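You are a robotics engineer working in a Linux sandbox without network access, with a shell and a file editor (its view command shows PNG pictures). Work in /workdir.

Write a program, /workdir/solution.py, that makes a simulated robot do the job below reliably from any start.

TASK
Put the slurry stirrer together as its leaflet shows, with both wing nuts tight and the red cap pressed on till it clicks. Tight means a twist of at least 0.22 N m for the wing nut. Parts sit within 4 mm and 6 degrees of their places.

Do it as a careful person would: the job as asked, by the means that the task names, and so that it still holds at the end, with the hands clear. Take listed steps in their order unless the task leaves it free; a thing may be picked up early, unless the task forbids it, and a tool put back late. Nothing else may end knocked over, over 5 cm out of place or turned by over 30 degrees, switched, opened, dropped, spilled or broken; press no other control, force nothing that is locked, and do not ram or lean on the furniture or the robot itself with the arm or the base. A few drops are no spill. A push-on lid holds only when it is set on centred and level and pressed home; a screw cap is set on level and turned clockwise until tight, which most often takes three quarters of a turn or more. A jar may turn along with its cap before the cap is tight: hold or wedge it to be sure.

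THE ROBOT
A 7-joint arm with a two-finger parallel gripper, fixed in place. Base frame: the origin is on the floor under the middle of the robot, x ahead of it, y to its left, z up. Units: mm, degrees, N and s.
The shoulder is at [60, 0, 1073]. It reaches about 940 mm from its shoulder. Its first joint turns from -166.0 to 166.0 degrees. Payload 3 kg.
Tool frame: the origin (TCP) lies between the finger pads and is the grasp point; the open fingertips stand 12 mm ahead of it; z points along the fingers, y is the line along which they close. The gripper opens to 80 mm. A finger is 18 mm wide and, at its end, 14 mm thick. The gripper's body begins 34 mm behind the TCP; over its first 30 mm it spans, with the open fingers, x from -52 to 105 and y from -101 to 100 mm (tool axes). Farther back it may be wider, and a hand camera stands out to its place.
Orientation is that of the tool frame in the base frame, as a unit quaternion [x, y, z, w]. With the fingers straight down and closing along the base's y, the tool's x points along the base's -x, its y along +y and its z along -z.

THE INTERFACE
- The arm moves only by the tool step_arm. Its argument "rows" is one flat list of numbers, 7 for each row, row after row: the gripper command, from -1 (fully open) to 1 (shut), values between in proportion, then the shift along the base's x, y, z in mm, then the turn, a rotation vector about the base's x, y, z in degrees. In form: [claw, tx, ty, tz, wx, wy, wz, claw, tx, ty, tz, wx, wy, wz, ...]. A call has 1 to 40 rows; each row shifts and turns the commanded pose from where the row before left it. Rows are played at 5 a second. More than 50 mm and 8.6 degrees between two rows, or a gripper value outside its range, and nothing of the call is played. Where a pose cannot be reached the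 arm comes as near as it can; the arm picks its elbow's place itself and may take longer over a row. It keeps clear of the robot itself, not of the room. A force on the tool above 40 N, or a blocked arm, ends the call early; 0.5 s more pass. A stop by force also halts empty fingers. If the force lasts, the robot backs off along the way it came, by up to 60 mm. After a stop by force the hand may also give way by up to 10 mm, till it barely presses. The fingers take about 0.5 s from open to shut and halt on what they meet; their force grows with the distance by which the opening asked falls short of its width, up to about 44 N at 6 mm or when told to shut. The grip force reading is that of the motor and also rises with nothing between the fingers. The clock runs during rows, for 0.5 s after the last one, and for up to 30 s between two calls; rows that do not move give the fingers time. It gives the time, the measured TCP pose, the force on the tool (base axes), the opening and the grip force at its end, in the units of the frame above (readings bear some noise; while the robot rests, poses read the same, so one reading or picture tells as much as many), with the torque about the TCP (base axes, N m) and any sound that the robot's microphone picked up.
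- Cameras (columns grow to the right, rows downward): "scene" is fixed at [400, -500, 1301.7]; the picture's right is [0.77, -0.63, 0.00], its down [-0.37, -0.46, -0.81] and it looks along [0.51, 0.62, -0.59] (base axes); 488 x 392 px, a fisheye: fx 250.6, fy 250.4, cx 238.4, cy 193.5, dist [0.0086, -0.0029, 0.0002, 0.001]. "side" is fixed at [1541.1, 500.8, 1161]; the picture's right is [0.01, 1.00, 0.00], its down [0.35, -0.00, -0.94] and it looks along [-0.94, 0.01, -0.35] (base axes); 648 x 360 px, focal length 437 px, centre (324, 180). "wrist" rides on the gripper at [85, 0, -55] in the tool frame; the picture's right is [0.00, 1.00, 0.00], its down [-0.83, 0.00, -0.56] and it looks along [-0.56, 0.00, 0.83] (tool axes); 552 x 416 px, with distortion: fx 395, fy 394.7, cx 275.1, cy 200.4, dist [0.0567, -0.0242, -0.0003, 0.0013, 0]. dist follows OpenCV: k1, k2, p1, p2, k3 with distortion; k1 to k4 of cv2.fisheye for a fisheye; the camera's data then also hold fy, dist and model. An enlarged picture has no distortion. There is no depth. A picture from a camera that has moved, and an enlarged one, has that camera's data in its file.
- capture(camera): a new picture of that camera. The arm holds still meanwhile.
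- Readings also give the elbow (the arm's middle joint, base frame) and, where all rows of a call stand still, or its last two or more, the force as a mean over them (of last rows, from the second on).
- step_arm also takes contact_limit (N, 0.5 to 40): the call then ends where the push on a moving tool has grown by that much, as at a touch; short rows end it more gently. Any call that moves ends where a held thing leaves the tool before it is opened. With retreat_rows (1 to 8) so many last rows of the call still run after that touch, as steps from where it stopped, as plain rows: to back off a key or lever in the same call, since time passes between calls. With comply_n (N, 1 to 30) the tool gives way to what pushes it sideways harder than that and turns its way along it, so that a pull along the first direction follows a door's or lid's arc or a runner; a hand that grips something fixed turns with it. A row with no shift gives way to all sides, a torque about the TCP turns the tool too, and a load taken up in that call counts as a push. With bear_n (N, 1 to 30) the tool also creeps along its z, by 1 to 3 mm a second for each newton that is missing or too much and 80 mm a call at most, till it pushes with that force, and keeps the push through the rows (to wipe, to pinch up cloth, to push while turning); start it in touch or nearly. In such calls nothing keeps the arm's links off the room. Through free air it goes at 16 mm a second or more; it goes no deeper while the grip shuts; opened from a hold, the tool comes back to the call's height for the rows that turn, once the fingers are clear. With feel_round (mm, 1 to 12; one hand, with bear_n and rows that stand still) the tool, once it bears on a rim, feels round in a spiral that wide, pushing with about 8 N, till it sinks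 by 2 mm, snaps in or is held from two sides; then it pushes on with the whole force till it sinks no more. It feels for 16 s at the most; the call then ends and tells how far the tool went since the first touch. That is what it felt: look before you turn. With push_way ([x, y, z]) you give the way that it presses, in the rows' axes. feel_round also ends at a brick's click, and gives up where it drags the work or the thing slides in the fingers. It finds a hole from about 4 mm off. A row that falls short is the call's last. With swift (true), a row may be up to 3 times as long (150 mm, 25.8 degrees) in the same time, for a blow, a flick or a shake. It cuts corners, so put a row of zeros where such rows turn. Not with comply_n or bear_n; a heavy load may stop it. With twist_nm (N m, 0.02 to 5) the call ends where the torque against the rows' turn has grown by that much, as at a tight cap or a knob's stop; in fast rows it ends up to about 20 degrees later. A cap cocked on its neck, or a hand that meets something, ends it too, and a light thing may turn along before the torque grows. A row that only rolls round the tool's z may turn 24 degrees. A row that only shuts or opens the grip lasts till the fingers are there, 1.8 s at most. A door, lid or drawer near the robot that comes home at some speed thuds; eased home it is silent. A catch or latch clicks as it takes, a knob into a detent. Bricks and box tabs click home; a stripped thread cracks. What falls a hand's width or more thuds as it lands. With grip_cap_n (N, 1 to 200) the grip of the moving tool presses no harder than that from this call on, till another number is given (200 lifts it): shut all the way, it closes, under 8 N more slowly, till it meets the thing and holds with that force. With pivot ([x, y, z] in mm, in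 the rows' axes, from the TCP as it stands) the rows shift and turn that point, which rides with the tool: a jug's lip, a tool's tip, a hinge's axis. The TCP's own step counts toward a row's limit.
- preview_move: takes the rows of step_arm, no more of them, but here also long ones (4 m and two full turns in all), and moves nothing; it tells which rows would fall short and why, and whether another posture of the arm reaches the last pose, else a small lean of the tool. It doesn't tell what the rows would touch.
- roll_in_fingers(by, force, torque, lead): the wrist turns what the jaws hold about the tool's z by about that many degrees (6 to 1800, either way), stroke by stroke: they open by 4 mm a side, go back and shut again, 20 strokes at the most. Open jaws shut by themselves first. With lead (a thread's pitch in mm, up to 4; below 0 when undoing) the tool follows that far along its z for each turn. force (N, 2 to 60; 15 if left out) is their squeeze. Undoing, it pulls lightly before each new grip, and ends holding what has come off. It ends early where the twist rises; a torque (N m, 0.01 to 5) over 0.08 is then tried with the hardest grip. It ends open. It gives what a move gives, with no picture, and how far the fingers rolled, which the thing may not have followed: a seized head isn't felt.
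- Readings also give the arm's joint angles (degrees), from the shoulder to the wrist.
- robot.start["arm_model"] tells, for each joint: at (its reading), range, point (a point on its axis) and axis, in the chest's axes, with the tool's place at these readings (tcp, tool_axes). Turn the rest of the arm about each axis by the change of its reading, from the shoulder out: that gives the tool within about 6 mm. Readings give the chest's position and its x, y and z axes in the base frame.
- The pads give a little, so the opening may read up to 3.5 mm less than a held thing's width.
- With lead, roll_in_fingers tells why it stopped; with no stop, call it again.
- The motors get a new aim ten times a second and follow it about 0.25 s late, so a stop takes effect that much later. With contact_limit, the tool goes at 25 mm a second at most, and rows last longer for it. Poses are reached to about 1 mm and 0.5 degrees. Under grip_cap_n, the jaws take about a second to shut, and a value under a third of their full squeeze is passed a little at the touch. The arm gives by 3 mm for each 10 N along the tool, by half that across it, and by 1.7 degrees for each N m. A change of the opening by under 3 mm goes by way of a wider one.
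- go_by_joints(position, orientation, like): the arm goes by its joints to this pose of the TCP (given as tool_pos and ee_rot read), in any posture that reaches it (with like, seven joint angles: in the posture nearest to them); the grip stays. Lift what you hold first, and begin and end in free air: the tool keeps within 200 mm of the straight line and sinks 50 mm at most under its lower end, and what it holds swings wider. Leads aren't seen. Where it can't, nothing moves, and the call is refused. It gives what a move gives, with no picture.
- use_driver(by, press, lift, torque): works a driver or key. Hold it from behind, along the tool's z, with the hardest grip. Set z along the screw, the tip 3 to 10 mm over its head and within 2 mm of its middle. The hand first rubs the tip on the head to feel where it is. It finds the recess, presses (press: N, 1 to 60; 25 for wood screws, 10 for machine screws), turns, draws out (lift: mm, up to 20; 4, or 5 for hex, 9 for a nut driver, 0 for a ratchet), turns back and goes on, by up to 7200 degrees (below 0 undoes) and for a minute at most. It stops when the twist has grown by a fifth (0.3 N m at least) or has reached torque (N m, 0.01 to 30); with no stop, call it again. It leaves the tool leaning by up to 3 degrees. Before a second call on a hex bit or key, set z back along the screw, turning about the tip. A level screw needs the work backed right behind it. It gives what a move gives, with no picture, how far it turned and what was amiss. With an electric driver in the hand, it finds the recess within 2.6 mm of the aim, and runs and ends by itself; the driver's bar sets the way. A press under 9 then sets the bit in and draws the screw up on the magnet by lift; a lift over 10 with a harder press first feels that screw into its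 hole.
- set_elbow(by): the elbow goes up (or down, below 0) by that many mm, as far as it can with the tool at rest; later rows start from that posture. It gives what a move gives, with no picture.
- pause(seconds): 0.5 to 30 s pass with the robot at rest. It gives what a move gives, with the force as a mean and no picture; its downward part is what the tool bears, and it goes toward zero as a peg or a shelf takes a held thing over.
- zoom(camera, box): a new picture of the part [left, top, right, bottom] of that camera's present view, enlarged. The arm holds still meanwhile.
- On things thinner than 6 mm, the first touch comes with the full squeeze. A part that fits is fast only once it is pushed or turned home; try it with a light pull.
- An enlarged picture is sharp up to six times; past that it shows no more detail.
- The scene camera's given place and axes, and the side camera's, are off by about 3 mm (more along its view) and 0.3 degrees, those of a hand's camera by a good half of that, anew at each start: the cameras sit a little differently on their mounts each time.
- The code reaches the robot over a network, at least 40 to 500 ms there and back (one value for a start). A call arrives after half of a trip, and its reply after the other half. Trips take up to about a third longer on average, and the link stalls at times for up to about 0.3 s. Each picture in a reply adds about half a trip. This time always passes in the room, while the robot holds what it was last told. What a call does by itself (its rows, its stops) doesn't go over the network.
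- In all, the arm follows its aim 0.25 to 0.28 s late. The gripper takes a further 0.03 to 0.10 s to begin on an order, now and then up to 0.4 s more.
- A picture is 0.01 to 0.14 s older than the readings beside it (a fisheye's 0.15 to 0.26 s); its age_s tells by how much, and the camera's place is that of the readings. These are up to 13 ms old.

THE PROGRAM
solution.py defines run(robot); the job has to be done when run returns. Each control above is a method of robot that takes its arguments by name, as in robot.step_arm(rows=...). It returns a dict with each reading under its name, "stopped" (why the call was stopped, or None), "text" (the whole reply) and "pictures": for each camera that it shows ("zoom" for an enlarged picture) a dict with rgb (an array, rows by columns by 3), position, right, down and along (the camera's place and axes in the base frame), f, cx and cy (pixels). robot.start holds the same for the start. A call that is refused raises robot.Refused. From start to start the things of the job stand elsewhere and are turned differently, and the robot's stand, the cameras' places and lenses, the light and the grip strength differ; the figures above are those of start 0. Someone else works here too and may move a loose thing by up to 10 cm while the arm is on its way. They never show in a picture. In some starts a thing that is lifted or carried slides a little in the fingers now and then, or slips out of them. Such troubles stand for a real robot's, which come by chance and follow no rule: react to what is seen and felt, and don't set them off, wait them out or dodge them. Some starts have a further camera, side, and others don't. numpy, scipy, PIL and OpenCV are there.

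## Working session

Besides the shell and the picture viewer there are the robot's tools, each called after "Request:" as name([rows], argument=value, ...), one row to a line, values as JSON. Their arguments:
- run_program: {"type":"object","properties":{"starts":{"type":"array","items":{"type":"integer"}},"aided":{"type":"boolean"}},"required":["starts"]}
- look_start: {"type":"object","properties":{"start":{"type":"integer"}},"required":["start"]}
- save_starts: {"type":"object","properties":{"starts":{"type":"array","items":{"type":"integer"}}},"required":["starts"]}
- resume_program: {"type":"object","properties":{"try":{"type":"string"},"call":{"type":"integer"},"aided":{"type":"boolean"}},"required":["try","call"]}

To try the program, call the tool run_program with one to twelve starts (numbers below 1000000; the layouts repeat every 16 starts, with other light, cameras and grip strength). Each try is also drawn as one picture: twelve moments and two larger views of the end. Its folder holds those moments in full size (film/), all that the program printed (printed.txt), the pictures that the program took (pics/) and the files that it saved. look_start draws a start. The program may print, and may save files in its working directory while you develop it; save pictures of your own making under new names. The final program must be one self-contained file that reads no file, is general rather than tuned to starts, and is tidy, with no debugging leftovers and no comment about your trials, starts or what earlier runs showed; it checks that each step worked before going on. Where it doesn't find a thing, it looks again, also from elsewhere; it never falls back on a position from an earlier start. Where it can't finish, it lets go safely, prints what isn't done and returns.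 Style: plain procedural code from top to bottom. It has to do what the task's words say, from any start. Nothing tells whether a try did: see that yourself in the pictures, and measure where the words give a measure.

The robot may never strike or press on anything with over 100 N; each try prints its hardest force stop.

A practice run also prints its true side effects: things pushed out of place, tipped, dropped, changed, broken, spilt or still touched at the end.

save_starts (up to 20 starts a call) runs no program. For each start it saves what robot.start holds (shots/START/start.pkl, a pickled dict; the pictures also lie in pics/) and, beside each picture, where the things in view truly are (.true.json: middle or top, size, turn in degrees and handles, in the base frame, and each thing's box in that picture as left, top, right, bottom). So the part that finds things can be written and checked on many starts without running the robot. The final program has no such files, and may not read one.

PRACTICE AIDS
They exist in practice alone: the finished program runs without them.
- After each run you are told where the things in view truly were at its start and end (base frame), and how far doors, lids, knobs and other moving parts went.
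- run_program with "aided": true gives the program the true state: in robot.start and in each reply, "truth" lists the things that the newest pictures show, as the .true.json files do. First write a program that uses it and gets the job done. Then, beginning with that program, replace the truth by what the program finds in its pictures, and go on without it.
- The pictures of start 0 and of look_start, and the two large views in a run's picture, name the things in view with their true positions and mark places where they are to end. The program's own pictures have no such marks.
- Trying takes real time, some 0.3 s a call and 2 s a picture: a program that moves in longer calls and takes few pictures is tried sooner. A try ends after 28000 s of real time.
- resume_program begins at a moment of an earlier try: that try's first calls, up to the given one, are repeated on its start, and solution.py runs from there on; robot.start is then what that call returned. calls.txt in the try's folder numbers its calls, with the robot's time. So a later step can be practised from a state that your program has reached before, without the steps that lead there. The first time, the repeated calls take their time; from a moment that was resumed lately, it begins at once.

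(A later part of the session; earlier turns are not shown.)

```bash
cd /workdir; ls; ls dev; wc -l dev/p*.py; cat dev/mk.sh
```

```text
data
dev
mont.py
pics
runs
shots
solution.py
start0
v
c1.py
c2.py
d1.py
d2.py
d3.py
dimfit.py
e1.py
e2.py
e3.py
e4.py
e5.py
e6.py
e7.py
lib0.py
mk.sh
mount8.pkl
off.py
old_experiment.py
p1_geom.py
p2_kit.py
p3_fit.py
p4_arm.py
p5_find.py
p6_plan.py
p7_job.py
t_cal.py
t_col.py
t_mask.py
t_plan.py
t_search.py
t_stereo.py
t_sweep.py
t_sweep2.py
tools.py
x_log.py
x_motion.py
x_run.py
  126 dev/p1_geom.py
   61 dev/p2_kit.py
  140 dev/p3_fit.py
  209 dev/p4_arm.py
  242 dev/p5_find.py
  100 dev/p6_plan.py
  311 dev/p7_job.py
 1189 total
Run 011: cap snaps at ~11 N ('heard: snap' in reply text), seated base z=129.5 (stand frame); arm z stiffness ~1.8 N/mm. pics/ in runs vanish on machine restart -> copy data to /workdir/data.
Design: obstacles from wrist stereo (SGBM), not from fixed furniture positions. Pieces: p4_arm, p5_find, p6_plan, p7_job.
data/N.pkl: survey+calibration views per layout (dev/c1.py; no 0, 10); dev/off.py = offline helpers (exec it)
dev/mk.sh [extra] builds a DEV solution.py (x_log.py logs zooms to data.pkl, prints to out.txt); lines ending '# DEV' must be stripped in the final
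#!/bin/sh
# builds solution.py for development: dev/mk.sh [extra files]
cd /workdir; cat dev/p1_geom.py dev/p2_kit.py dev/p3_fit.py dev/p4_arm.py dev/p5_find.py $(ls dev/p6_*.py dev/p7_*.py 2>/dev/null) dev/x_log.py "$@" > solution.py; python3 -c "exec(open('solution.py').read())"
```

```bash
cd /workdir; cat dev/p1_geom.py dev/p2_kit.py
```

```text
import functools
import itertools

import cv2
import numpy as np
from scipy.spatial import cKDTree
from scipy.spatial.transform import Rotation

STATE = {}
STILL, NEUTRAL = np.zeros(6), np.ones(3)
UP = np.array([0.0, 0.0, 1.0])
SHOULDER = np.array([60.0, 0.0, 1073.0])


class Trouble(Exception):
    """A step went wrong and has to be begun again."""


# ---------------------------------------------------------------- frames (4 x 4 matrices, mm and degrees)


def shift(x=0.0, y=0.0, z=0.0):
    frame = np.eye(4)
    frame[:3, 3] = x, y, z
    return frame


def turn(x=0.0, y=0.0, z=0.0):
    """The turn by a rotation vector."""
    frame = np.eye(4)
    frame[:3, :3] = cv2.Rodrigues(np.radians([x, y, z]))[0]
    return frame


def nudge(six):
    return shift(*six[:3]) @ turn(*six[3:6])


def inv(frame):
    back = np.eye(4)
    back[:3, :3] = frame[:3, :3].T
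    back[:3, 3] = -frame[:3, 3] @ frame[:3, :3]
    return back


def apply(frame, points):
    return np.asarray(points, float) @ frame[:3, :3].T + frame[:3, 3]


def unit(vectors):
    return vectors / (np.linalg.norm(vectors, axis=-1, keepdims=True) + 1e-12)


def rotvec(frame):
    return Rotation.from_matrix(frame[:3, :3]).as_rotvec(degrees=True)


def angle(a, b):
    return float(np.degrees(np.arccos(np.clip(unit(np.asarray(a, float)) @ unit(np.asarray(b, float)), -1, 1))))


def swing(a, b):
    """The shortest turn that takes direction a to direction b."""
    return turn(*unit(np.cross(a, b) + [1e-9, 0, 0]) * angle(a, b))


def bearing(vector):
    return float(np.degrees(np.arctan2(vector[1], vector[0])))


def wrap(degrees, period=360):
    return (degrees + period / 2) % period - period / 2


# ---------------------------------------------------------------- shapes: a solid is a stack of closed rings of points


def lathe(profile, x=0.0, sides=32):
    """A round solid about a vertical axis at x; the profile lists (radius, height), going up on the outside."""
    a = np.arange(sides) * 2 * np.pi / sides
    return np.array([np.c_[x + r * np.cos(a), r * np.sin(a), np.full(sides, z)] for r, z in profile])


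def prism(corners, low, high):
    """An upright prism over a convex outline, given counter-clockwise."""
    rim = np.array(corners, float)
    middle = np.tile(rim.mean(0), (len(rim), 1))
    return np.array([np.c_[ring, np.full(len(rim), z)] for ring, z in
                     ((middle, low), (rim, low), (rim, high), (middle, high))])


def block(x0, x1, y0, y1, z0, z1):
    return prism([(x0, y0), (x1, y0), (x1, y1), (x0, y1)], z0, z1)


def fin(corners, thickness, heading):
    """An upright plate whose outline is given as (radius, height)."""
    return apply(turn(z=heading) @ turn(x=90), prism(corners, -thickness / 2, thickness / 2))


def surface(solids, spacing):
    """Points all over the solids, no more than spacing apart."""
    def between_rows(a, b):
        return np.linspace(a, b, 2 + int(np.linalg.norm(b - a, axis=-1).max() / spacing))
    points = [between_rows(ring, np.roll(ring, -1, 0)).reshape(-1, 3)
              for rings in solids for low, high in zip(rings, rings[1:]) for ring in between_rows(low, high)]
    points = np.concatenate(points)
    return points[np.sort(np.unique(np.round(points / (0.6 * spacing)), axis=0, return_index=True)[1])]


def build(solids, spacing=2):
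    """A shape: the solids' surface points and faces, and their edges with the normals of the faces on either side."""
    faces, edges = [], []
    for rings in solids:
        after = np.roll(rings, -1, 1)
        normals = unit(np.cross(after[1:] - rings[:-1], rings[1:] - after[:-1]))
        faces.append(np.stack([rings[:-1], after[:-1], after[1:], rings[1:], normals], 2).reshape(-1, 5, 3))
        padded = np.concatenate([-normals[:1], normals, -normals[-1:]])
        edges.append(np.stack([rings, after, padded[:-1], padded[1:]], 2).reshape(-1, 4, 3))
        edges.append(np.stack([rings[:-1], rings[1:], np.roll(normals, 1, 1), normals], 2).reshape(-1, 4, 3))
    faces, edges = np.concatenate(faces), np.concatenate(edges)
    bend = (edges[:, 2] * edges[:, 3]).sum(1)
    real = (bend < 0.99999) & (np.linalg.norm(edges[:, 0] - edges[:, 1], axis=1) > 1e-6)
    return {'solids': solids, 'points': surface(solids, spacing), 'faces': faces, 'edges': edges[real],
            'crease': bend[real] < 0.9}


# ---------------------------------------------------------------- the kit; each part's origin is under its axis

POST_X, PLATE_TOP, POST_TOP, STUD_TOP = 102.0, 10.1, 97.0, 120.0

STAND = build([block(-120, 120, -72, 72, 0, PLATE_TOP),
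               lathe([(67.4, PLATE_TOP), (67.4, 16.7), (61, 16.7), (61, PLATE_TOP)], sides=48)]
              + [lathe([(9, PLATE_TOP), (9, POST_TOP), (3.9, POST_TOP), (3.9, 117), (3, STUD_TOP), (0, STUD_TOP)], x)
                 for x in (-POST_X, POST_X)])
BOWL = build([lathe([(0, 0), (56, 0), (77.3, 72.3), (74.7, 72.6), (53.5, 3.5), (0, 3.5)], sides=48),
              lathe([(3.8, 3.5), (3.8, 55), (1.6, 58), (0, 58)], sides=16)])
PADDLE = build([lathe([(0, 0), (9.5, 0), (9.5, 60), (6, 66), (6, 98.5), (0, 98.5)]),
                block(-3.8, 3.8, -3.8, 3.8, 98.5, 114.8), lathe([(3, 114.8), (3, 121), (1.8, 123), (0, 123)], sides=20)]
               + [fin([(8, 0), (45.8, 0), (52.8, 28.2), (40, 36), (8, 36)], 3.9, a) for a in (0, 90, 180, 270)])
BAR = build([block(-120, 120, -19, 19, 0, 14)]
            + [lathe([(r, 14), (r - 1, 13)], x, 24) for x, r in ((-POST_X, 5), (0, 7.6), (POST_X, 5))])
NUT = build([lathe([(4.4, 0), (9, 0), (9, 13), (4.4, 13), (4.4, 0)])]
            + [fin([(7, 2.3), (16, 6), (21, 15.6), (21, 23), (17.2, 25.6), (11, 24.1), (7.4, 12)], 4.9, a)
               for a in (0, 180)])
CRANK = build([block(-10.9, 10.9, -10.9, 10.9, 0, 15.5), block(10.9, 64, -8, 8, 0, 5.6),
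               lathe([(6.6, 5.6), (9.5, 33.3), (8.5, 42.6), (4.7, 46), (0, 46)], 55),
               apply(turn(z=45), lathe([(7, 15.5), (5.8, 14.5)], sides=4))])
CAP = build([lathe([(0, 9), (3.2, 9), (3.2, 0), (11, 0), (11, 15), (7, 18), (0, 18)])])


ANY = range(0, 360, 15)

# colour: hue and its leeway, least and most saturation; thinnest: the narrowest patch of it that counts
# rests: which of the part's directions may point up as it lies about, and after how many degrees it looks the same
# holds: the middle of the contact, how far ahead of the TCP that is, the hand's headings, the width there,
#        how far the jaws may be askew, and what speaks against this hold
# seat: the part it goes on, the tip that guides it (in that part's frame), how far its base ends below that tip,
#       and its headings there
KIT = {
    'stand': dict(model=STAND, colour=(150, 30, 0.3, 1), thinnest=8, rests=[(UP, 180)]),
    'bowl': dict(model=BOWL, colour=(241, 18, 0.45, 1), thinnest=9, rests=[(UP, 1)],
                 holds=[((0, 0, 52), 0, ANY, 7.6, 0, 0)],
                 seat=('stand', (0, 0, 16.7), 4.9, ANY)),
    'paddle': dict(model=PADDLE, colour=(328, 22, 0.4, 1), thinnest=2, rests=[(UP, 90), ((1, 1, -0.52), 360)],
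                   holds=[((0, 0, 91), 3, ANY, 12, 0, 0), ((0, 0, 50), 0, ANY, 19, 0, 20)],
                   seat=('bowl', (0, 0, 58), 54.5, (0, 90, 180, 270))),
    'bar': dict(model=BAR, colour=(23, 11, 0.3, 0.68), thinnest=9,
                rests=[(UP, 180), ((0, 0.35, 1), 360), ((0, 1, 0), 360)],
                holds=[((x, 0, 7), 7, (0, 180), 38, 10, abs(x) / 3) for x in (0, -25, 25)],
                seat=('stand', (0, 0, 138.5), 41.5, (0, 180))),
    'first nut': dict(model=NUT, colour=(44, 22, 0.5, 1), thinnest=2,
                      rests=[(UP, 180), ((0.3, 1, 0), 360), ((-0.3, 1, 0), 360)],
                      holds=[((0, 0, 19), 0, (90, 270), 42, 20, 0)]
                      + [((0, 0, 8), 7, (a, a + 180), 18, 0, 8 + abs(a) / 3) for a in range(-30, 31, 15)],
                      seat=('stand', (-POST_X, 0, STUD_TOP), 2, ANY)),
    'crank': dict(model=CRANK, colour=(0, 180, 0, 0.22), thinnest=5,
                  rests=[(UP, 360), ((0, 1, 0), 360), ((0, -1, 0), 360)],
                  holds=[((0, 0, 8), 6, (0, 180), 21.8, 10, 0), ((0, 0, 12), 8, (90, 270), 21.8, 0, 15),
                         ((55, 0, 33), 3, ANY, 19, 0, 25)],
                  seat=('paddle', (0, 0, 123), 24.5, (0,))),
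    'cap': dict(model=CAP, colour=(0, 8, 0.42, 1), thinnest=5, rests=[(UP, 1), (-UP, 1), ((0, 1, 0), 360)],
                holds=[((0, 0, 9), 7, ANY, 22, 10, 0)],
                seat=('paddle', (0, 0, 123), 7.5, ANY)),
}
KIT['second nut'] = dict(KIT['first nut'], seat=('stand', (POST_X, 0, STUD_TOP), 2, ANY))
ORDER = ('bowl', 'paddle', 'bar', 'first nut', 'second nut', 'crank', 'cap')
```

```bash
cd /workdir; cat dev/p3_fit.py dev/p4_arm.py
```

```text
# ---------------------------------------------------------------- fitting shapes to the edges in pictures


def make_view(picture, tool, jaws):
    """A picture made ready for fitting; tool is the pose of the hand that took it."""
    rgb = cv2.GaussianBlur(picture['rgb'].astype(np.float32), (0, 0), 0.9)
    tone = np.log(rgb + 0.25 * rgb.mean() + 3)
    slopes = [cv2.Sobel(tone, cv2.CV_32F, *order, scale=0.125) for order in ((1, 0), (0, 1))]
    return {'rgb': rgb, 'slopes': slopes, 'tool': tool, 'jaws': jaws, 'f': picture['f'],
            'centre': np.array([picture['cx'], picture['cy']]) - 0.5, 'size': np.array(rgb.shape[1::-1])}


def camera_of(view):
    return view['tool'] @ STATE['mount']


def pixels(view, points):
    """Where points given in the camera's frame show in the picture."""
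    return view['centre'] + view['f'] * points[..., :2] / np.maximum(points[..., 2:], 5.0)


def sample(image, places):
    places = places.astype(np.float32)
    return cv2.remap(image, places[..., 0], places[..., 1], cv2.INTER_LINEAR, borderMode=cv2.BORDER_REPLICATE)


def hidden(points, eye, model):
    """Which of the points a shape hides from the eye (all in the shape's frame)."""
    corners, normals = model['faces'][:, :4] - eye, model['faces'][:, 4]
    depth = (corners[:, 0] * normals).sum(1)
    corners, normals, depth = corners[depth < 0], normals[depth < 0], depth[depth < 0]
    rays = points - eye
    behind = rays @ normals.T < depth - 0.15
    for k in range(4):
        behind &= rays @ np.cross(corners[:, k], corners[:, (k + 1) % 4]).T <= 1e-6
    return behind.any(1)


def visible_edges(model, pose, view, spacing, screens=()):
    """Points along the edges that the view shows of a shape, and the edges' normals in the picture.

    pose is the shape's frame as the camera has it; screens are (shape, pose) that may stand in the way.
    """
    eye = inv(pose)[:3, 3]
    edges = model['edges']
    facing = np.einsum('nij,nj->ni', edges[:, 2:], eye - edges[:, 0]) > 0
    edges = edges[(facing[:, 0] != facing[:, 1]) | (model['crease'] & facing[:, 0])]
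    ends = pixels(view, apply(pose, edges[:, :2]))
    run = ends[:, 1] - ends[:, 0]
    length = np.minimum(np.linalg.norm(run, axis=1), 3000) + 1e-9
    total = np.cumsum(length)
    marks = np.arange(spacing / 2, total[-1], spacing)
    which = np.searchsorted(total, marks)
    share = ((total[which] - marks) / length[which])[:, None]
    points = edges[which, 0] * share + edges[which, 1] * (1 - share)
    normals = unit(run[which])[:, ::-1] * [1, -1]
    seen = apply(pose, points)
    places = pixels(view, seen)
    keep = (seen[:, 2] > 20) & (places > 4).all(1) & (places < view['size'] - 5).all(1)
    for shape, frame in [(model, pose), *screens]:
        back = inv(frame)
        keep[keep] = ~hidden(apply(back, seen[keep]), back[:3, 3], shape)
    return points[keep], normals[keep]


def edge_strength(view, places, normals):
    """From 0 to 1: how clear an edge with the given normal the picture has at each place."""
    dx, dy = (sample(slope, places) for slope in view['slopes'])
    nx, ny = normals[:, 0, None, None], normals[:, 1, None, None]
    across, along = np.linalg.norm(dx * nx + dy * ny, axis=-1), np.linalg.norm(dy * nx - dx * ny, axis=-1)
    excess = np.maximum(across - 1.5 * along, 0)
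    return excess / (excess + 0.035)


def nearest_edges(view, places, normals, reach):
    """For each place, the offset along its normal to the likeliest edge in the picture, and that edge's strength."""
    steps = np.arange(-np.ceil(reach) - 1, np.ceil(reach) + 2)
    strength = edge_strength(view, places[:, None] + steps[None, :, None] * normals[:, None], normals)
    before, here, after = strength[:, :-2], strength[:, 1:-1], strength[:, 2:]
    merit = np.where((here >= before) & (here > after), here, 0) * np.exp(-(steps[1:-1] / reach) ** 2)
    best = (np.arange(len(places)), merit.argmax(1))
    fine = 0.5 * (after[best] - before[best]) / np.maximum(2 * here[best] - before[best] - after[best], 1e-6)
    return steps[1:-1][best[1]] + np.clip(fine, -0.5, 0.5), np.where(merit[best] > 0, here[best], 0)


def fit(model, views, placed, spread, reaches, screens=lambda view: (), spacing=5):
    """Adjusts parameters so that a shape's edges fall on those in the views.

    placed(parameters, view) gives the shape's frame as that view's camera has it, and spread tells how far each
    parameter may be from zero. Gives the parameters and the share of the shape's edges that were found.
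    """
    spread = np.array(spread, float)
    values = np.zeros(len(spread))
    score = 0.0
    for reach in reaches:
        slopes, misses, weights = [], [], []
        for view in views:
            pose = placed(values, view)
            points, normals = visible_edges(model, pose, view, spacing, screens(view))
            if len(points) < 5:
                continue
            places = pixels(view, apply(pose, points))
            miss, weight = nearest_edges(view, places, normals, reach)
            moved = [pixels(view, apply(placed(values + step, view), points)) for step in 1e-3 * np.eye(len(spread))]
            slopes.append(((np.array(moved) - places) * normals).sum(-1).T * 1e3)
            misses.append(miss)
            weights.append(weight)
        if not slopes:
            return values, 0.0
        slopes, misses, weights = np.concatenate(slopes), np.concatenate(misses), np.concatenate(weights)
        change = np.zeros(len(spread))
        for tolerance in (0.6 * reach, 0.35 * reach, 0.25 * reach):
            trust = 0.2 * weights ** 2 / (1 + ((misses - slopes @ change) / tolerance) ** 2) / max(tolerance, 0.7) ** 2
            change = np.linalg.solve((slopes.T * trust) @ slopes + np.diag(spread ** -2),
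                                     slopes.T @ (trust * misses) - values * spread ** -2)
        values = values + change
        score = float(np.mean(weights * np.exp(-((misses - slopes @ change) / 1.5) ** 2)))
    return values, score



def screens_of(view, but=()):
    """The shapes that may hide things in a view, with their frames as its camera has them."""
    poses = dict(STATE['poses'])
    if STATE['held']:
        poses[STATE['held']] = view['tool'] @ STATE['grip']
    shapes = [(KIT[name]['model'], pose) for name, pose in poses.items() if name not in but]
    shapes.append((fingers(round(view['jaws'])), view['tool']))
    return [(shape, inv(camera_of(view)) @ pose) for shape, pose in shapes]


def refine(model, pose, views, spread, but, axes=np.eye(4), reaches=(20, 14, 10, 7, 5, 4, 3, 2)):
    """Fits a shape near a pose, shifting and turning it along the given axes; gives the pose and the fit's score."""
    middle = axes.copy()
    middle[:3, 3] = apply(pose, model['points'].mean(0))
    local = inv(middle) @ pose
    values, score = fit(model, views, lambda six, view: inv(camera_of(view)) @ middle @ nudge(six) @ local,
                        spread, reaches, lambda view: screens_of(view, but))
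    return middle @ nudge(values) @ local, score


# ---------------------------------------------------------------- the hand's shape, and the room it needs

DOWN = turn(y=180)
MOUNT = shift(85, 0, -55) @ turn(y=-34.2) @ turn(z=90)
PALM = np.concatenate([surface([block(-22, 22, -101, 101, -60, -34), block(-28, 28, -101, 101, -100, -60),
                                block(-53, -22, -17, 17, -86, -47), block(22, 110, -14, 14, -100, -49)], 6),
                       surface([lathe([(0, -270), (55, -270), (55, -100), (0, -100)], sides=24)], 12)])
KNUCKLE = surface([lathe([(0, -65), (45, -48), (65, 0), (45, 48), (0, 65)], sides=16)], 15)
CELL, CELLS, MARGINS = 2.0, 1200, (2, 5, 9, 15, 25, 45)


@functools.cache
def fingers(width):
    solids = [block(-9, 9, 0, 14, -6, 12), fin([(7, -6), (12, -34), (27, -34), (27, -22), (16, -6)], 22, 90)]
    solids = [apply(shift(y=width / 2), solid) for solid in solids]
    return build(solids + [apply(turn(z=180), solid) for solid in solids], 4)


def knuckle(tool):
    """Where the arm's sixth joint is for a pose of the hand."""
    axis = tool[:3, 2]
    wrist = tool[:3, 3] - 207 * axis
    reach = wrist - SHOULDER
    return wrist - 88 * unit(reach - axis * (reach @ axis))


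def body(tool):
    return np.concatenate([apply(tool, PALM), KNUCKLE + knuckle(tool)])


def cells(points):
    return tuple(np.clip(points[:, :2] / CELL + CELLS / 2, 0, CELLS - 1).astype(int).T)


def relief(points, margins=MARGINS):
    """Height maps over the given points, grown by each of the margins."""
    heights = np.zeros((CELLS, CELLS), np.float32)
    np.maximum.at(heights, cells(points), points[:, 2])
    discs = [cv2.getStructuringElement(cv2.MORPH_ELLIPSE, (2 * round(m / CELL) + 1,) * 2) for m in margins]
    return {margin: cv2.dilate(heights, disc) + margin for margin, disc in zip(margins, discs)}


def clearance(points, maps):
    """The widest margin by which all the points stay over a relief; 0 if they touch it."""
    where = cells(points)
    return max((margin for margin, heights in maps.items() if (points[:, 2] > heights[where]).all()), default=0)


def obstacles(without=None):
    """The relief of all that stands on the table."""
    known = [apply(pose, KIT[name]['model']['points']) for name, pose in STATE['poses'].items() if name != without]
    return relief(np.concatenate([STATE['clutter'], *known]))


def roll(tool):
    """How far the last joint is from the middle of its range."""
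    return attitude(tool)[2] - bearing(tool[:3, 3] - SHOULDER) - 45


def attitude(tool):
    """The hand's lean (about x and y) and its heading, counted so that the last joint needn't pass its stop."""
    lean = unit(np.array([tool[1, 2], -tool[0, 2], 0])) * angle(-UP, tool[:3, 2])
    middle = bearing(tool[:3, 3] - SHOULDER) + 45
    return np.array([lean[0], lean[1], middle + wrap(bearing(-(turn(*-lean) @ tool)[:3, 0]) - middle)])


def strain(tool):
    """From 0 for an easy pose to 1 and more at the ends of the arm's reach."""
    stretch = np.linalg.norm(knuckle(tool) - SHOULDER)
    return max(0, (stretch - 660) / 58, (300 - stretch) / 70, (abs(roll(tool)) - 115) / 40) ** 2


# ---------------------------------------------------------------- moving and looking


def note(reply):
    """Keeps a reply's readings. The hand's pose is corrected by what the camera's pose last told of it."""
    reading = shift(*reply['tool_pos'])
    reading[:3, :3] = Rotation.from_quat(reply['ee_rot']).as_matrix()
    tool = turn(*STATE['bias'][3:]) @ reading
    tool[:3, 3] = reading[:3, 3] + STATE['bias'][:3]
    STATE.update(reply=reply, tool=tool)
    return reply


def difference(goal, pose):
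    return np.r_[goal[:3, 3] - pose[:3, 3], rotvec(goal @ inv(pose))]


def play(steps, **limits):
    """Plays steps (shift and turn) with the present grip; gives the last reply."""
    for first in range(0, len(steps), 40):
        rows = [float(number) for step in steps[first:first + 40] for number in (STATE['claw'], *step)]
        reply = note(STATE['robot'].step_arm(rows=rows, **limits))
        if reply['stopped'] or 'heard' in reply['text']: print('   >', reply['stopped'], reply.get('heard'), reply['ft_force'])  # DEV
        if STATE['held'] and reply['grip_width'] < 3:
            STATE['held'] = None
            raise Trouble('it slipped out of the fingers')
        if reply['stopped']:
            break
    return STATE['reply']


def between(start, goal, stride=45, sweep=8):
    """Poses from start to goal, at most stride mm and sweep degrees apart."""
    first, change = attitude(start), attitude(goal) - attitude(start)
    way = goal[:3, 3] - start[:3, 3]
    count = 1 + int(max(np.linalg.norm(way) / stride, (np.linalg.norm(change[:2]) + abs(change[2])) / sweep))
    return [shift(*(start[:3, 3] + way * s)) @ turn(*(first + change * s)[:2]) @ turn(z=first[2] + change[2] * s) @ DOWN
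            for s in np.linspace(0, 1, count + 1)]


def steps_through(poses, stride=45, sweep=8):
    path = [pose for start, goal in zip(poses, poses[1:]) for pose in between(start, goal, stride, sweep)[1:]]
    return [difference(after, before) for before, after in zip(poses[:1] + path, path)]


def move(*goals):
    """Goes through free air by way of the given poses."""
    if play(steps_through([STATE['tool'], *goals]) + [STILL])['stopped']:
        raise Trouble('a move was cut short: ' + STATE['reply']['stopped'])


def settle(goal, within=0.4):
    """Comes to a pose as exactly as the arm can."""
    for _ in range(4):
        if np.abs(difference(goal, STATE['tool'])).max() < within:
            break
        move(goal)


def feel_to(goal, limit=5):
    """Goes straight to a pose, or until something is touched; gives how far over that pose the hand then is."""
    play(steps_through([STATE['tool'], goal], stride=4), contact_limit=limit)
    return STATE['tool'][2, 3] - goal[2, 3]


def travel(goal):
    """Goes up, across and down to a pose, no higher than what stands in the way calls for."""
    start, maps = STATE['tool'], obstacles()
    load = [fingers(round(STATE['reply']['grip_width']))['points']]
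    if STATE['held']:
        load.append(apply(STATE['grip'], KIT[STATE['held']]['model']['points'][::3]))
    for height in max(start[2, 3], goal[2, 3]) + np.arange(0, 400, 15):
        ends = [shift(z=height - pose[2, 3]) @ pose for pose in (start, goal)]
        swept = (np.concatenate([body(pose), apply(pose, np.concatenate(load))]) for pose in between(*ends, stride=15))
        if all(points[:, 2].min() > STATE['floor'] + 15 and clearance(points, maps) >= 15 for points in swept):
            break
    move(*ends, goal)


def in_reach(goal):
    rows = [float(number) for step in steps_through([STATE['tool'], goal], 60, 15) for number in (STATE['claw'], *step)]
    text = STATE['robot'].preview_move(rows=rows)['text']
    if 'short' in text: print('   preview', attitude(goal), text[:250])  # DEV
    return 'short' not in text


def jaws(width=None):
    """Opens the jaws to a width, or shuts them."""
    STATE['claw'] = 1.0 if width is None else 1 - min(width, 80) / 40
    return play([STILL])['grip_width']


def look(points=None, margin=10):
    """A view from the hand's camera, enlarged round the given points if there are any."""
    lens = STATE['robot'].start['pictures']['wrist']
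    size = np.array(lens['rgb'].shape[1::-1])
    low, high = np.zeros(2), size
    if points is not None:
        seen = apply(inv(STATE['tool'] @ STATE['mount']), points)
        places = np.clip(seen[:, :2] / np.maximum(seen[:, 2:], 10) * lens['f'] + [lens['cx'], lens['cy']], 0, size)
        span = np.ptp(places, axis=0) + 2 * margin * lens['f'] / max(seen[:, 2].mean(), 30)
        half = size / 2 * np.clip((span / size).max(), 1 / 6, 1)
        middle = np.clip((places.min(0) + places.max(0)) / 2, half, size - half)
        low, high = middle - half, middle + half
    picture = STATE['robot'].zoom(camera='wrist', box=[round(edge) for edge in (*low, *high)])['pictures']['zoom']
    camera = shift(*picture['position'])
    camera[:3, :3] = Rotation.from_matrix(np.c_[picture['right'], picture['down'], picture['along']]).as_matrix()
    STATE['bias'] += difference(camera @ inv(MOUNT), STATE['tool'])
    width = note(STATE['reply'])['grip_width']
    return make_view(picture, STATE['tool'], width)


def go_and_face(target, distance, sight=-UP, lowest=0, other=None):
    """Takes the camera to where it faces the target from that distance, as nearly along sight as reach and room allow.

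    The hand stays over lowest, and the line of sight differs clearly from other. Tells whether there is such a pose.
    """
    maps, now, options = obstacles(), attitude(STATE['tool']), []
    for heading in range(0, 360, 15):
        for pitch in (50, 34, 22, 10, 0, -12, -22):
            tool = turn(z=heading) @ DOWN @ turn(y=pitch)
            camera = tool @ MOUNT
            tool = shift(*(target - camera[:3, 2] * distance - camera[:3, 3])) @ tool
            cost = angle(camera[:3, 2], sight) + 40 * strain(tool) + 0.05 * abs(attitude(tool)[2] - now[2])
            if strain(tool) < 0.8 and (other is None or angle(camera[:3, 2], other) > 20):
                blocked = clearance(target - np.arange(40, distance, 4)[:, None] * camera[:3, 2], maps) < 5
                options.append((cost + 0.2 * abs(pitch) + 25 * blocked, tool))
    for _, tool in sorted(options, key=lambda option: option[0]):
        points = np.concatenate([body(tool), apply(tool, fingers(80)['points'])])
        if points[:, 2].min() > lowest and clearance(points, maps) >= 25:
            travel(tool)
            if STATE['claw'] > -1 and not STATE['held']:
                jaws(80)
            return True
    return False
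```

```bash
cd /workdir; cat dev/p5_find.py
```

```text
# ---------------------------------------------------------------- finding things

TABLE_GUESS, HEADROOM = 750, 290
PLYWOOD, WORKTOP = np.array([1.16, 1.06, 0.78]), (28, 32, 0.2, 1)


def covered(view, shapes):
    """Where the shapes show in a view."""
    mask = np.zeros(view['rgb'].shape[:2], np.uint8)
    for shape, frame in shapes:
        for face in pixels(view, apply(frame, shape['faces'][:, :4])):
            cv2.fillConvexPoly(mask, face.astype(np.int32), 1)
    return cv2.dilate(mask, np.ones((7, 7))) > 0


def coloured(view, middle, leeway, least, most):
    """Where a view has a hue near the given one, and a saturation from least to most."""
    hue, saturation, value = cv2.split(cv2.cvtColor(np.float32(view['rgb'] * STATE['gains'] / 255), cv2.COLOR_RGB2HSV))
    bright = value > (0.1 if least else 0.25)
    return (abs(wrap(hue - middle)) <= leeway) & (saturation >= least) & (saturation <= most) & bright


def on_level(view, places, height):
    """The points at a height that show at the given places of a view."""
    camera = camera_of(view)
    rays = np.insert((places - view['centre']) / view['f'], 2, 1, axis=-1) @ camera[:3, :3].T
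    return camera[:3, 3] + rays * (height - camera[2, 3]) / np.minimum(rays[..., 2:], -0.05)


def radius_of(model):
    return np.linalg.norm(np.ptp(model['points'], axis=0)) / 2


def likely_spots(name, views):
    """The spots of the table where the views show a patch of a part's colour and size, the likeliest first."""
    found = []
    for view in views:
        scale = view['f'] / (camera_of(view)[2, 3] - STATE['floor'])
        thinnest = np.ones((max(round(KIT[name]['thinnest'] * scale), 1),) * 2)
        mask = np.float32(coloured(view, *KIT[name]['colour']) & ~covered(view, screens_of(view)))
        mask = cv2.morphologyEx(mask, cv2.MORPH_OPEN, thinnest)
        size = radius_of(KIT[name]['model']) * scale
        merit = cv2.GaussianBlur(mask, (0, 0), 0.4 * size) - 1.5 * cv2.GaussianBlur(mask, (0, 0), size)
        merit *= cv2.GaussianBlur(np.float32(coloured(view, *WORKTOP)), (0, 0), 1.2 * size) ** 2
        for row, column in np.argwhere((merit > 0.003) & (merit == cv2.dilate(merit, np.ones((int(size),) * 2)))):
            found.append((merit[row, column], on_level(view, np.array([column, row]), STATE['floor'] + 10)))
    spots = []
    for _, spot in sorted(found, key=lambda item: -item[0]):
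        if all(np.linalg.norm(spot - other) > 0.8 * radius_of(KIT[name]['model']) for other in spots):
            spots.append(spot)
    return spots


def laid(model, up):
    """The pose in which a shape rests on the level z = 0, its middle over the origin, with up pointing upward."""
    points = apply(swing(up, UP), model['points'])
    return shift(*-(points.min(0) + points.max(0))[:2] / 2, -points[:, 2].min()) @ swing(up, UP)


def slide_to_edges(model, starts, view):
    """Slides each pose over the picture to where its edges fit best; gives the poses, the best first."""
    camera, grid = camera_of(view), np.dstack(np.meshgrid(*(np.arange(count) for count in view['size'])))
    maps = [edge_strength(view, grid, turn(z=heading)[None, :2, 0]) for heading in np.arange(0, 180, 22.5)]
    maps = [cv2.blur(cv2.dilate(strength, np.ones((7, 7))), (7, 7))[::4, ::4] for strength in maps]
    windows = np.lib.stride_tricks.sliding_window_view(np.pad(maps, ((0, 0), (35, 35), (35, 35))), (71, 71), (1, 2))
    found = []
    for pose in starts:
        points, normals = visible_edges(model, inv(camera) @ pose, view, 10)
        if len(points) > 10:
            columns, rows = (pixels(view, apply(inv(camera) @ pose, points)) / 4 + 0.5).astype(int).T
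            bins = np.round(np.degrees(np.arctan2(normals[:, 1], normals[:, 0])) / 22.5).astype(int) % 8
            scores = windows[bins, rows, columns].mean(0)
            slide = 4 * (np.array(np.unravel_index(scores.argmax(), scores.shape))[::-1] - 35)
            middle = apply(pose, points.mean(0))
            goal = on_level(view, pixels(view, apply(inv(camera), middle)) + slide, middle[2])
            found.append((scores.max(), shift(*(goal - middle)) @ pose))
    return [pose for _, pose in sorted(found, key=lambda item: -item[0])]


def colour_share(name, pose, view):
    shown = covered(view, [(KIT[name]['model'], inv(camera_of(view)) @ pose)])
    return coloured(view, *KIT[name]['colour'])[shown].mean() if shown.any() else 0.0


def examine(name, model, spot):
    """Looks at a spot from two sides; gives the pose of the part that lies there, or None."""
    lowest, depth = STATE['floor'] + HEADROOM, 40 if name == 'stand' else 5
    if not go_and_face(spot, 410, lowest=lowest):
        return None
    views = [look([spot], radius_of(model) + 25)]
    tries = []
    for up, period in KIT[name]['rests']:
        starts = [shift(*spot[:2], STATE['floor'] - 3) @ turn(z=heading) @ laid(model, up)
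                  for heading in range(0, period, 6)]
        tries += [refine(model, pose, views, (8, 8, depth, 10, 10, 10), [name])
                  for pose in slide_to_edges(model, starts, views[0])[:3]]
    tries = [(pose, score) for pose, score in tries if score > 0.25 and colour_share(name, pose, views[0]) > 0.15]
    tries = [pose for pose, _ in sorted(tries, key=lambda item: -item[1])[:4]]
    eye = camera_of(views[0])
    if not tries or not go_and_face(apply(tries[0], model['points']).mean(0), 420, lowest=lowest, other=eye[:3, 2]):
        return None
    views.append(look(apply(tries[0], model['points']), 15))
    tries = [refine(model, shift(*unit(eye[:3, 3] - spot) * rise) @ pose, views, (8, 8, depth + 5, 10, 10, 10), [name])
             for pose in tries for rise in (-10, -5, 0, 5, 10)]
    pose, score = max(tries, key=lambda item: item[1] + 0.02 * item[0][2, 2])
    print(name, 'score', score, 'colour', colour_share(name, pose, views[0]))  # DEV
    return pose if score > 0.33 else None


def find(name, views):
    """Looks for a part where the views show its colour; tells whether it was found."""
    solids = KIT[name]['model']['solids']
    if name == 'stand':
        solids = solids + [apply(seat, solid) for part, seat in STATE['seats'].items()
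                           for solid in KIT[part]['model']['solids']]
    model = build(solids)
    for spot in likely_spots(name, views)[:5]:
        pose = examine(name, model, spot)
        print('find', name, spot, pose is not None)  # DEV
        if pose is not None:
            STATE['poses'][name] = pose
            if name in ('bowl', 'paddle', 'bar') and angle(pose[:3, 2], UP) < 4 and pose[2, 3] > STATE['floor'] - 4:
                STATE['flats'].append(pose[:3, 3])
            return True
    return False


def edge_points(views):
    """Points on whatever shows an edge or a pattern in three views taken a hand's width apart."""
    first, size = camera_of(views[0]), tuple(views[0]['size'])
    lens = np.c_[np.diag([views[0]['f']] * 2 + [1])[:, :2], [*views[0]['centre'], 1]]
    patterns = []
    for view in views:
        pattern = np.dstack([layer for slope in view['slopes'] for layer in (slope.mean(2), slope[..., 0] - slope[..., 2])])
        pattern[covered(view, screens_of(view)[-1:])] = 0
        patterns.append(pattern / (np.linalg.norm(pattern, axis=2, keepdims=True) + 0.03))
    bulk = cv2.blur(np.abs(patterns[0]).sum(2), (7, 7)) + 1e-6
    nearness, costs = np.linspace(1 / 900, 1 / 180, 130), []
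    for near in nearness:
        misfit = 0
        for view, pattern in zip(views[1:], patterns[1:]):
            offset = inv(camera_of(view)) @ first
            mapping = lens @ (offset[:3, :3] + np.outer(offset[:3, 3], UP * near)) @ np.linalg.inv(lens)
            moved = cv2.warpPerspective(pattern, mapping, size, flags=cv2.INTER_LINEAR | cv2.WARP_INVERSE_MAP)
            misfit = misfit + cv2.absdiff(moved, patterns[0])
        costs.append(cv2.blur(cv2.transform(misfit, np.ones((1, 4))), (7, 7)) / (2 * bulk))
    costs = np.array(costs)
    best = np.clip(costs.argmin(0), 1, len(nearness) - 2)
    before, here, after = (np.take_along_axis(costs, best[None] + k, 0)[0] for k in (-1, 0, 1))
    rival = np.where(abs(np.arange(len(nearness))[:, None, None] - best) > 4, costs, 9).min(0)
    fine = best + np.clip(0.5 * (before - after) / np.maximum(before + after - 2 * here, 1e-6), -0.5, 0.5)
    rows, columns = np.nonzero((here < 0.7) & (here < 0.8 * rival) & (bulk > 0.3))
    depth = 1 / np.interp(fine[rows, columns], np.arange(len(nearness)), nearness)
    return apply(first, np.c_[columns, rows, np.ones(len(rows))] @ np.linalg.inv(lens).T * depth[:, None])


def overview(target, sight=-UP):
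    """Gives a wide view round a target, and adds what stands up there to the clutter."""
    if not go_and_face(target, 520, sight, STATE['floor'] + HEADROOM):
        return []
    station, views = STATE['tool'], [look()]
    for way in camera_of(views[0])[:3, :2].T:
        move(shift(*way * 55 * np.sign(way @ (SHOULDER - station[:3, 3]))) @ station)
        views.append(look())
    points = edge_points(views)
    points = np.unique(np.round(points[points[:, 2] > STATE['floor'] + 18] / 3), axis=0) * 3
    gaps = cKDTree(points).query(points, [6, 90])[0]
    STATE['clutter'] = np.concatenate([STATE['clutter'], points[(gaps < [7, 35]).all(1)]])
    return views


def find_stand():
    """Finds the stand in the present view, or else by looking round the robot; the parts on it go with it."""
    before = STATE['poses'].get('stand')
    for name in ['stand', *STATE['seats']]:
        STATE['poses'].pop(name, None)
    start = bearing(STATE['tool'][:3, 3] - SHOULDER)
    if not find('stand', [look()]):
        for change in (0, -35, 35, -70, 70, -105, 105):
            target = apply(turn(z=np.clip(start + change, -140, 140)), [650, 0, STATE['floor']])
            if go_and_face(target, 560, lowest=STATE['floor'] + HEADROOM) and find('stand', [look()]):
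                break
        else:
            raise Trouble('the stand is nowhere to be seen')
    found = STATE['poses']['stand']
    away = found[:3, 3] - SHOULDER if before is None else before[:3, 1]
    put_stand(shift(*found[:3, 3]) @ turn(z=bearing(found[:3, 0] * np.sign(found[:3, 1] @ away))))


def put_stand(pose):
    STATE['floor'] = pose[2, 3]
    STATE['poses'].update({name: pose @ seat for name, seat in STATE['seats'].items()}, stand=pose)


def calibrate():
    """Measures how the camera sits on the hand, and its colour cast, from views of the stand from all sides."""
    stand, views = STATE['poses']['stand'], []
    for heading, slant, distance in ((-80, 30, 300), (0, 52, 260), (80, 30, 300), (170, 20, 280), (30, 0, 230)):
        sight = apply(turn(z=bearing(stand[:3, 3] - SHOULDER) + heading) @ turn(y=-slant), -UP)
        if go_and_face(apply(stand, 50 * UP), distance, sight):
            views += [look(apply(stand, STAND['points']))]
            views += [look(apply(stand, [[x, 0, 90], [x, 0, STUD_TOP]]), 15) for x in (-POST_X, POST_X)]
    values, score = fit(STAND, views, lambda v, view: inv(view['tool'] @ MOUNT @ nudge(v[6:])) @ stand @ nudge(v),
                        (5, 5, 5, 0.01, 0.01, 3, 3, 3, 3, 0.3, 0.3, 0.3), (25, 18, 12, 8, 5, 4, 3, 2, 2), screens_of_hand)
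    print('calibrated', values, score)  # DEV
    if score < 0.3:
        raise Trouble('the stand was not where it had been seen')
    STATE['mount'] = MOUNT @ nudge(values[6:])
    put_stand(stand @ nudge(values))


def screens_of_hand(view):
    return screens_of(view, ['stand'])


def balance(view):
    """Takes the colour cast from the plywood round the stand."""
    rim = apply(STATE['poses']['stand'], [[x, y, 0] for x in range(-120, 121, 8) for y in (-100, -90, 85)])
    colour = np.median(sample(view['rgb'], pixels(view, apply(inv(camera_of(view)), rim))[None])[0], axis=0)
    STATE['gains'] = np.clip(PLYWOOD * colour.mean() / (colour + 1), 0.8, 1.25)


def survey(names):
    """Maps what stands round the stand and finds the named parts, looking from elsewhere for any that are missed."""
    stand = STATE['poses']['stand']
    STATE['clutter'] = np.zeros((0, 3))
    for name in names:
        STATE['poses'].pop(name, None)
    for slant, places in (((0, 0, -1), ((-120, -80), (-390, -80), (130, -80), (380, -80))),
                          ((0, 0.5, -1), ((250, 60), (0, -220), (-250, 60))),
                          ((0, -0.3, -1), ((-330, -180), (0, 180), (380, -180)))):
        views = [view for x, y in places for view in overview(apply(stand, [x, y, 0]), stand[:3, :3] @ slant)]
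        if views and STATE['gains'] is NEUTRAL:
            balance(views[0])
        names = [name for name in names if not find(name, views)]
        if not names:
            break
    for name, pose in STATE['poses'].items():
        gaps = cKDTree(apply(pose, KIT[name]['model']['points'])).query(STATE['clutter'], distance_upper_bound=20)[0]
        STATE['clutter'] = STATE['clutter'][gaps > 16]
```

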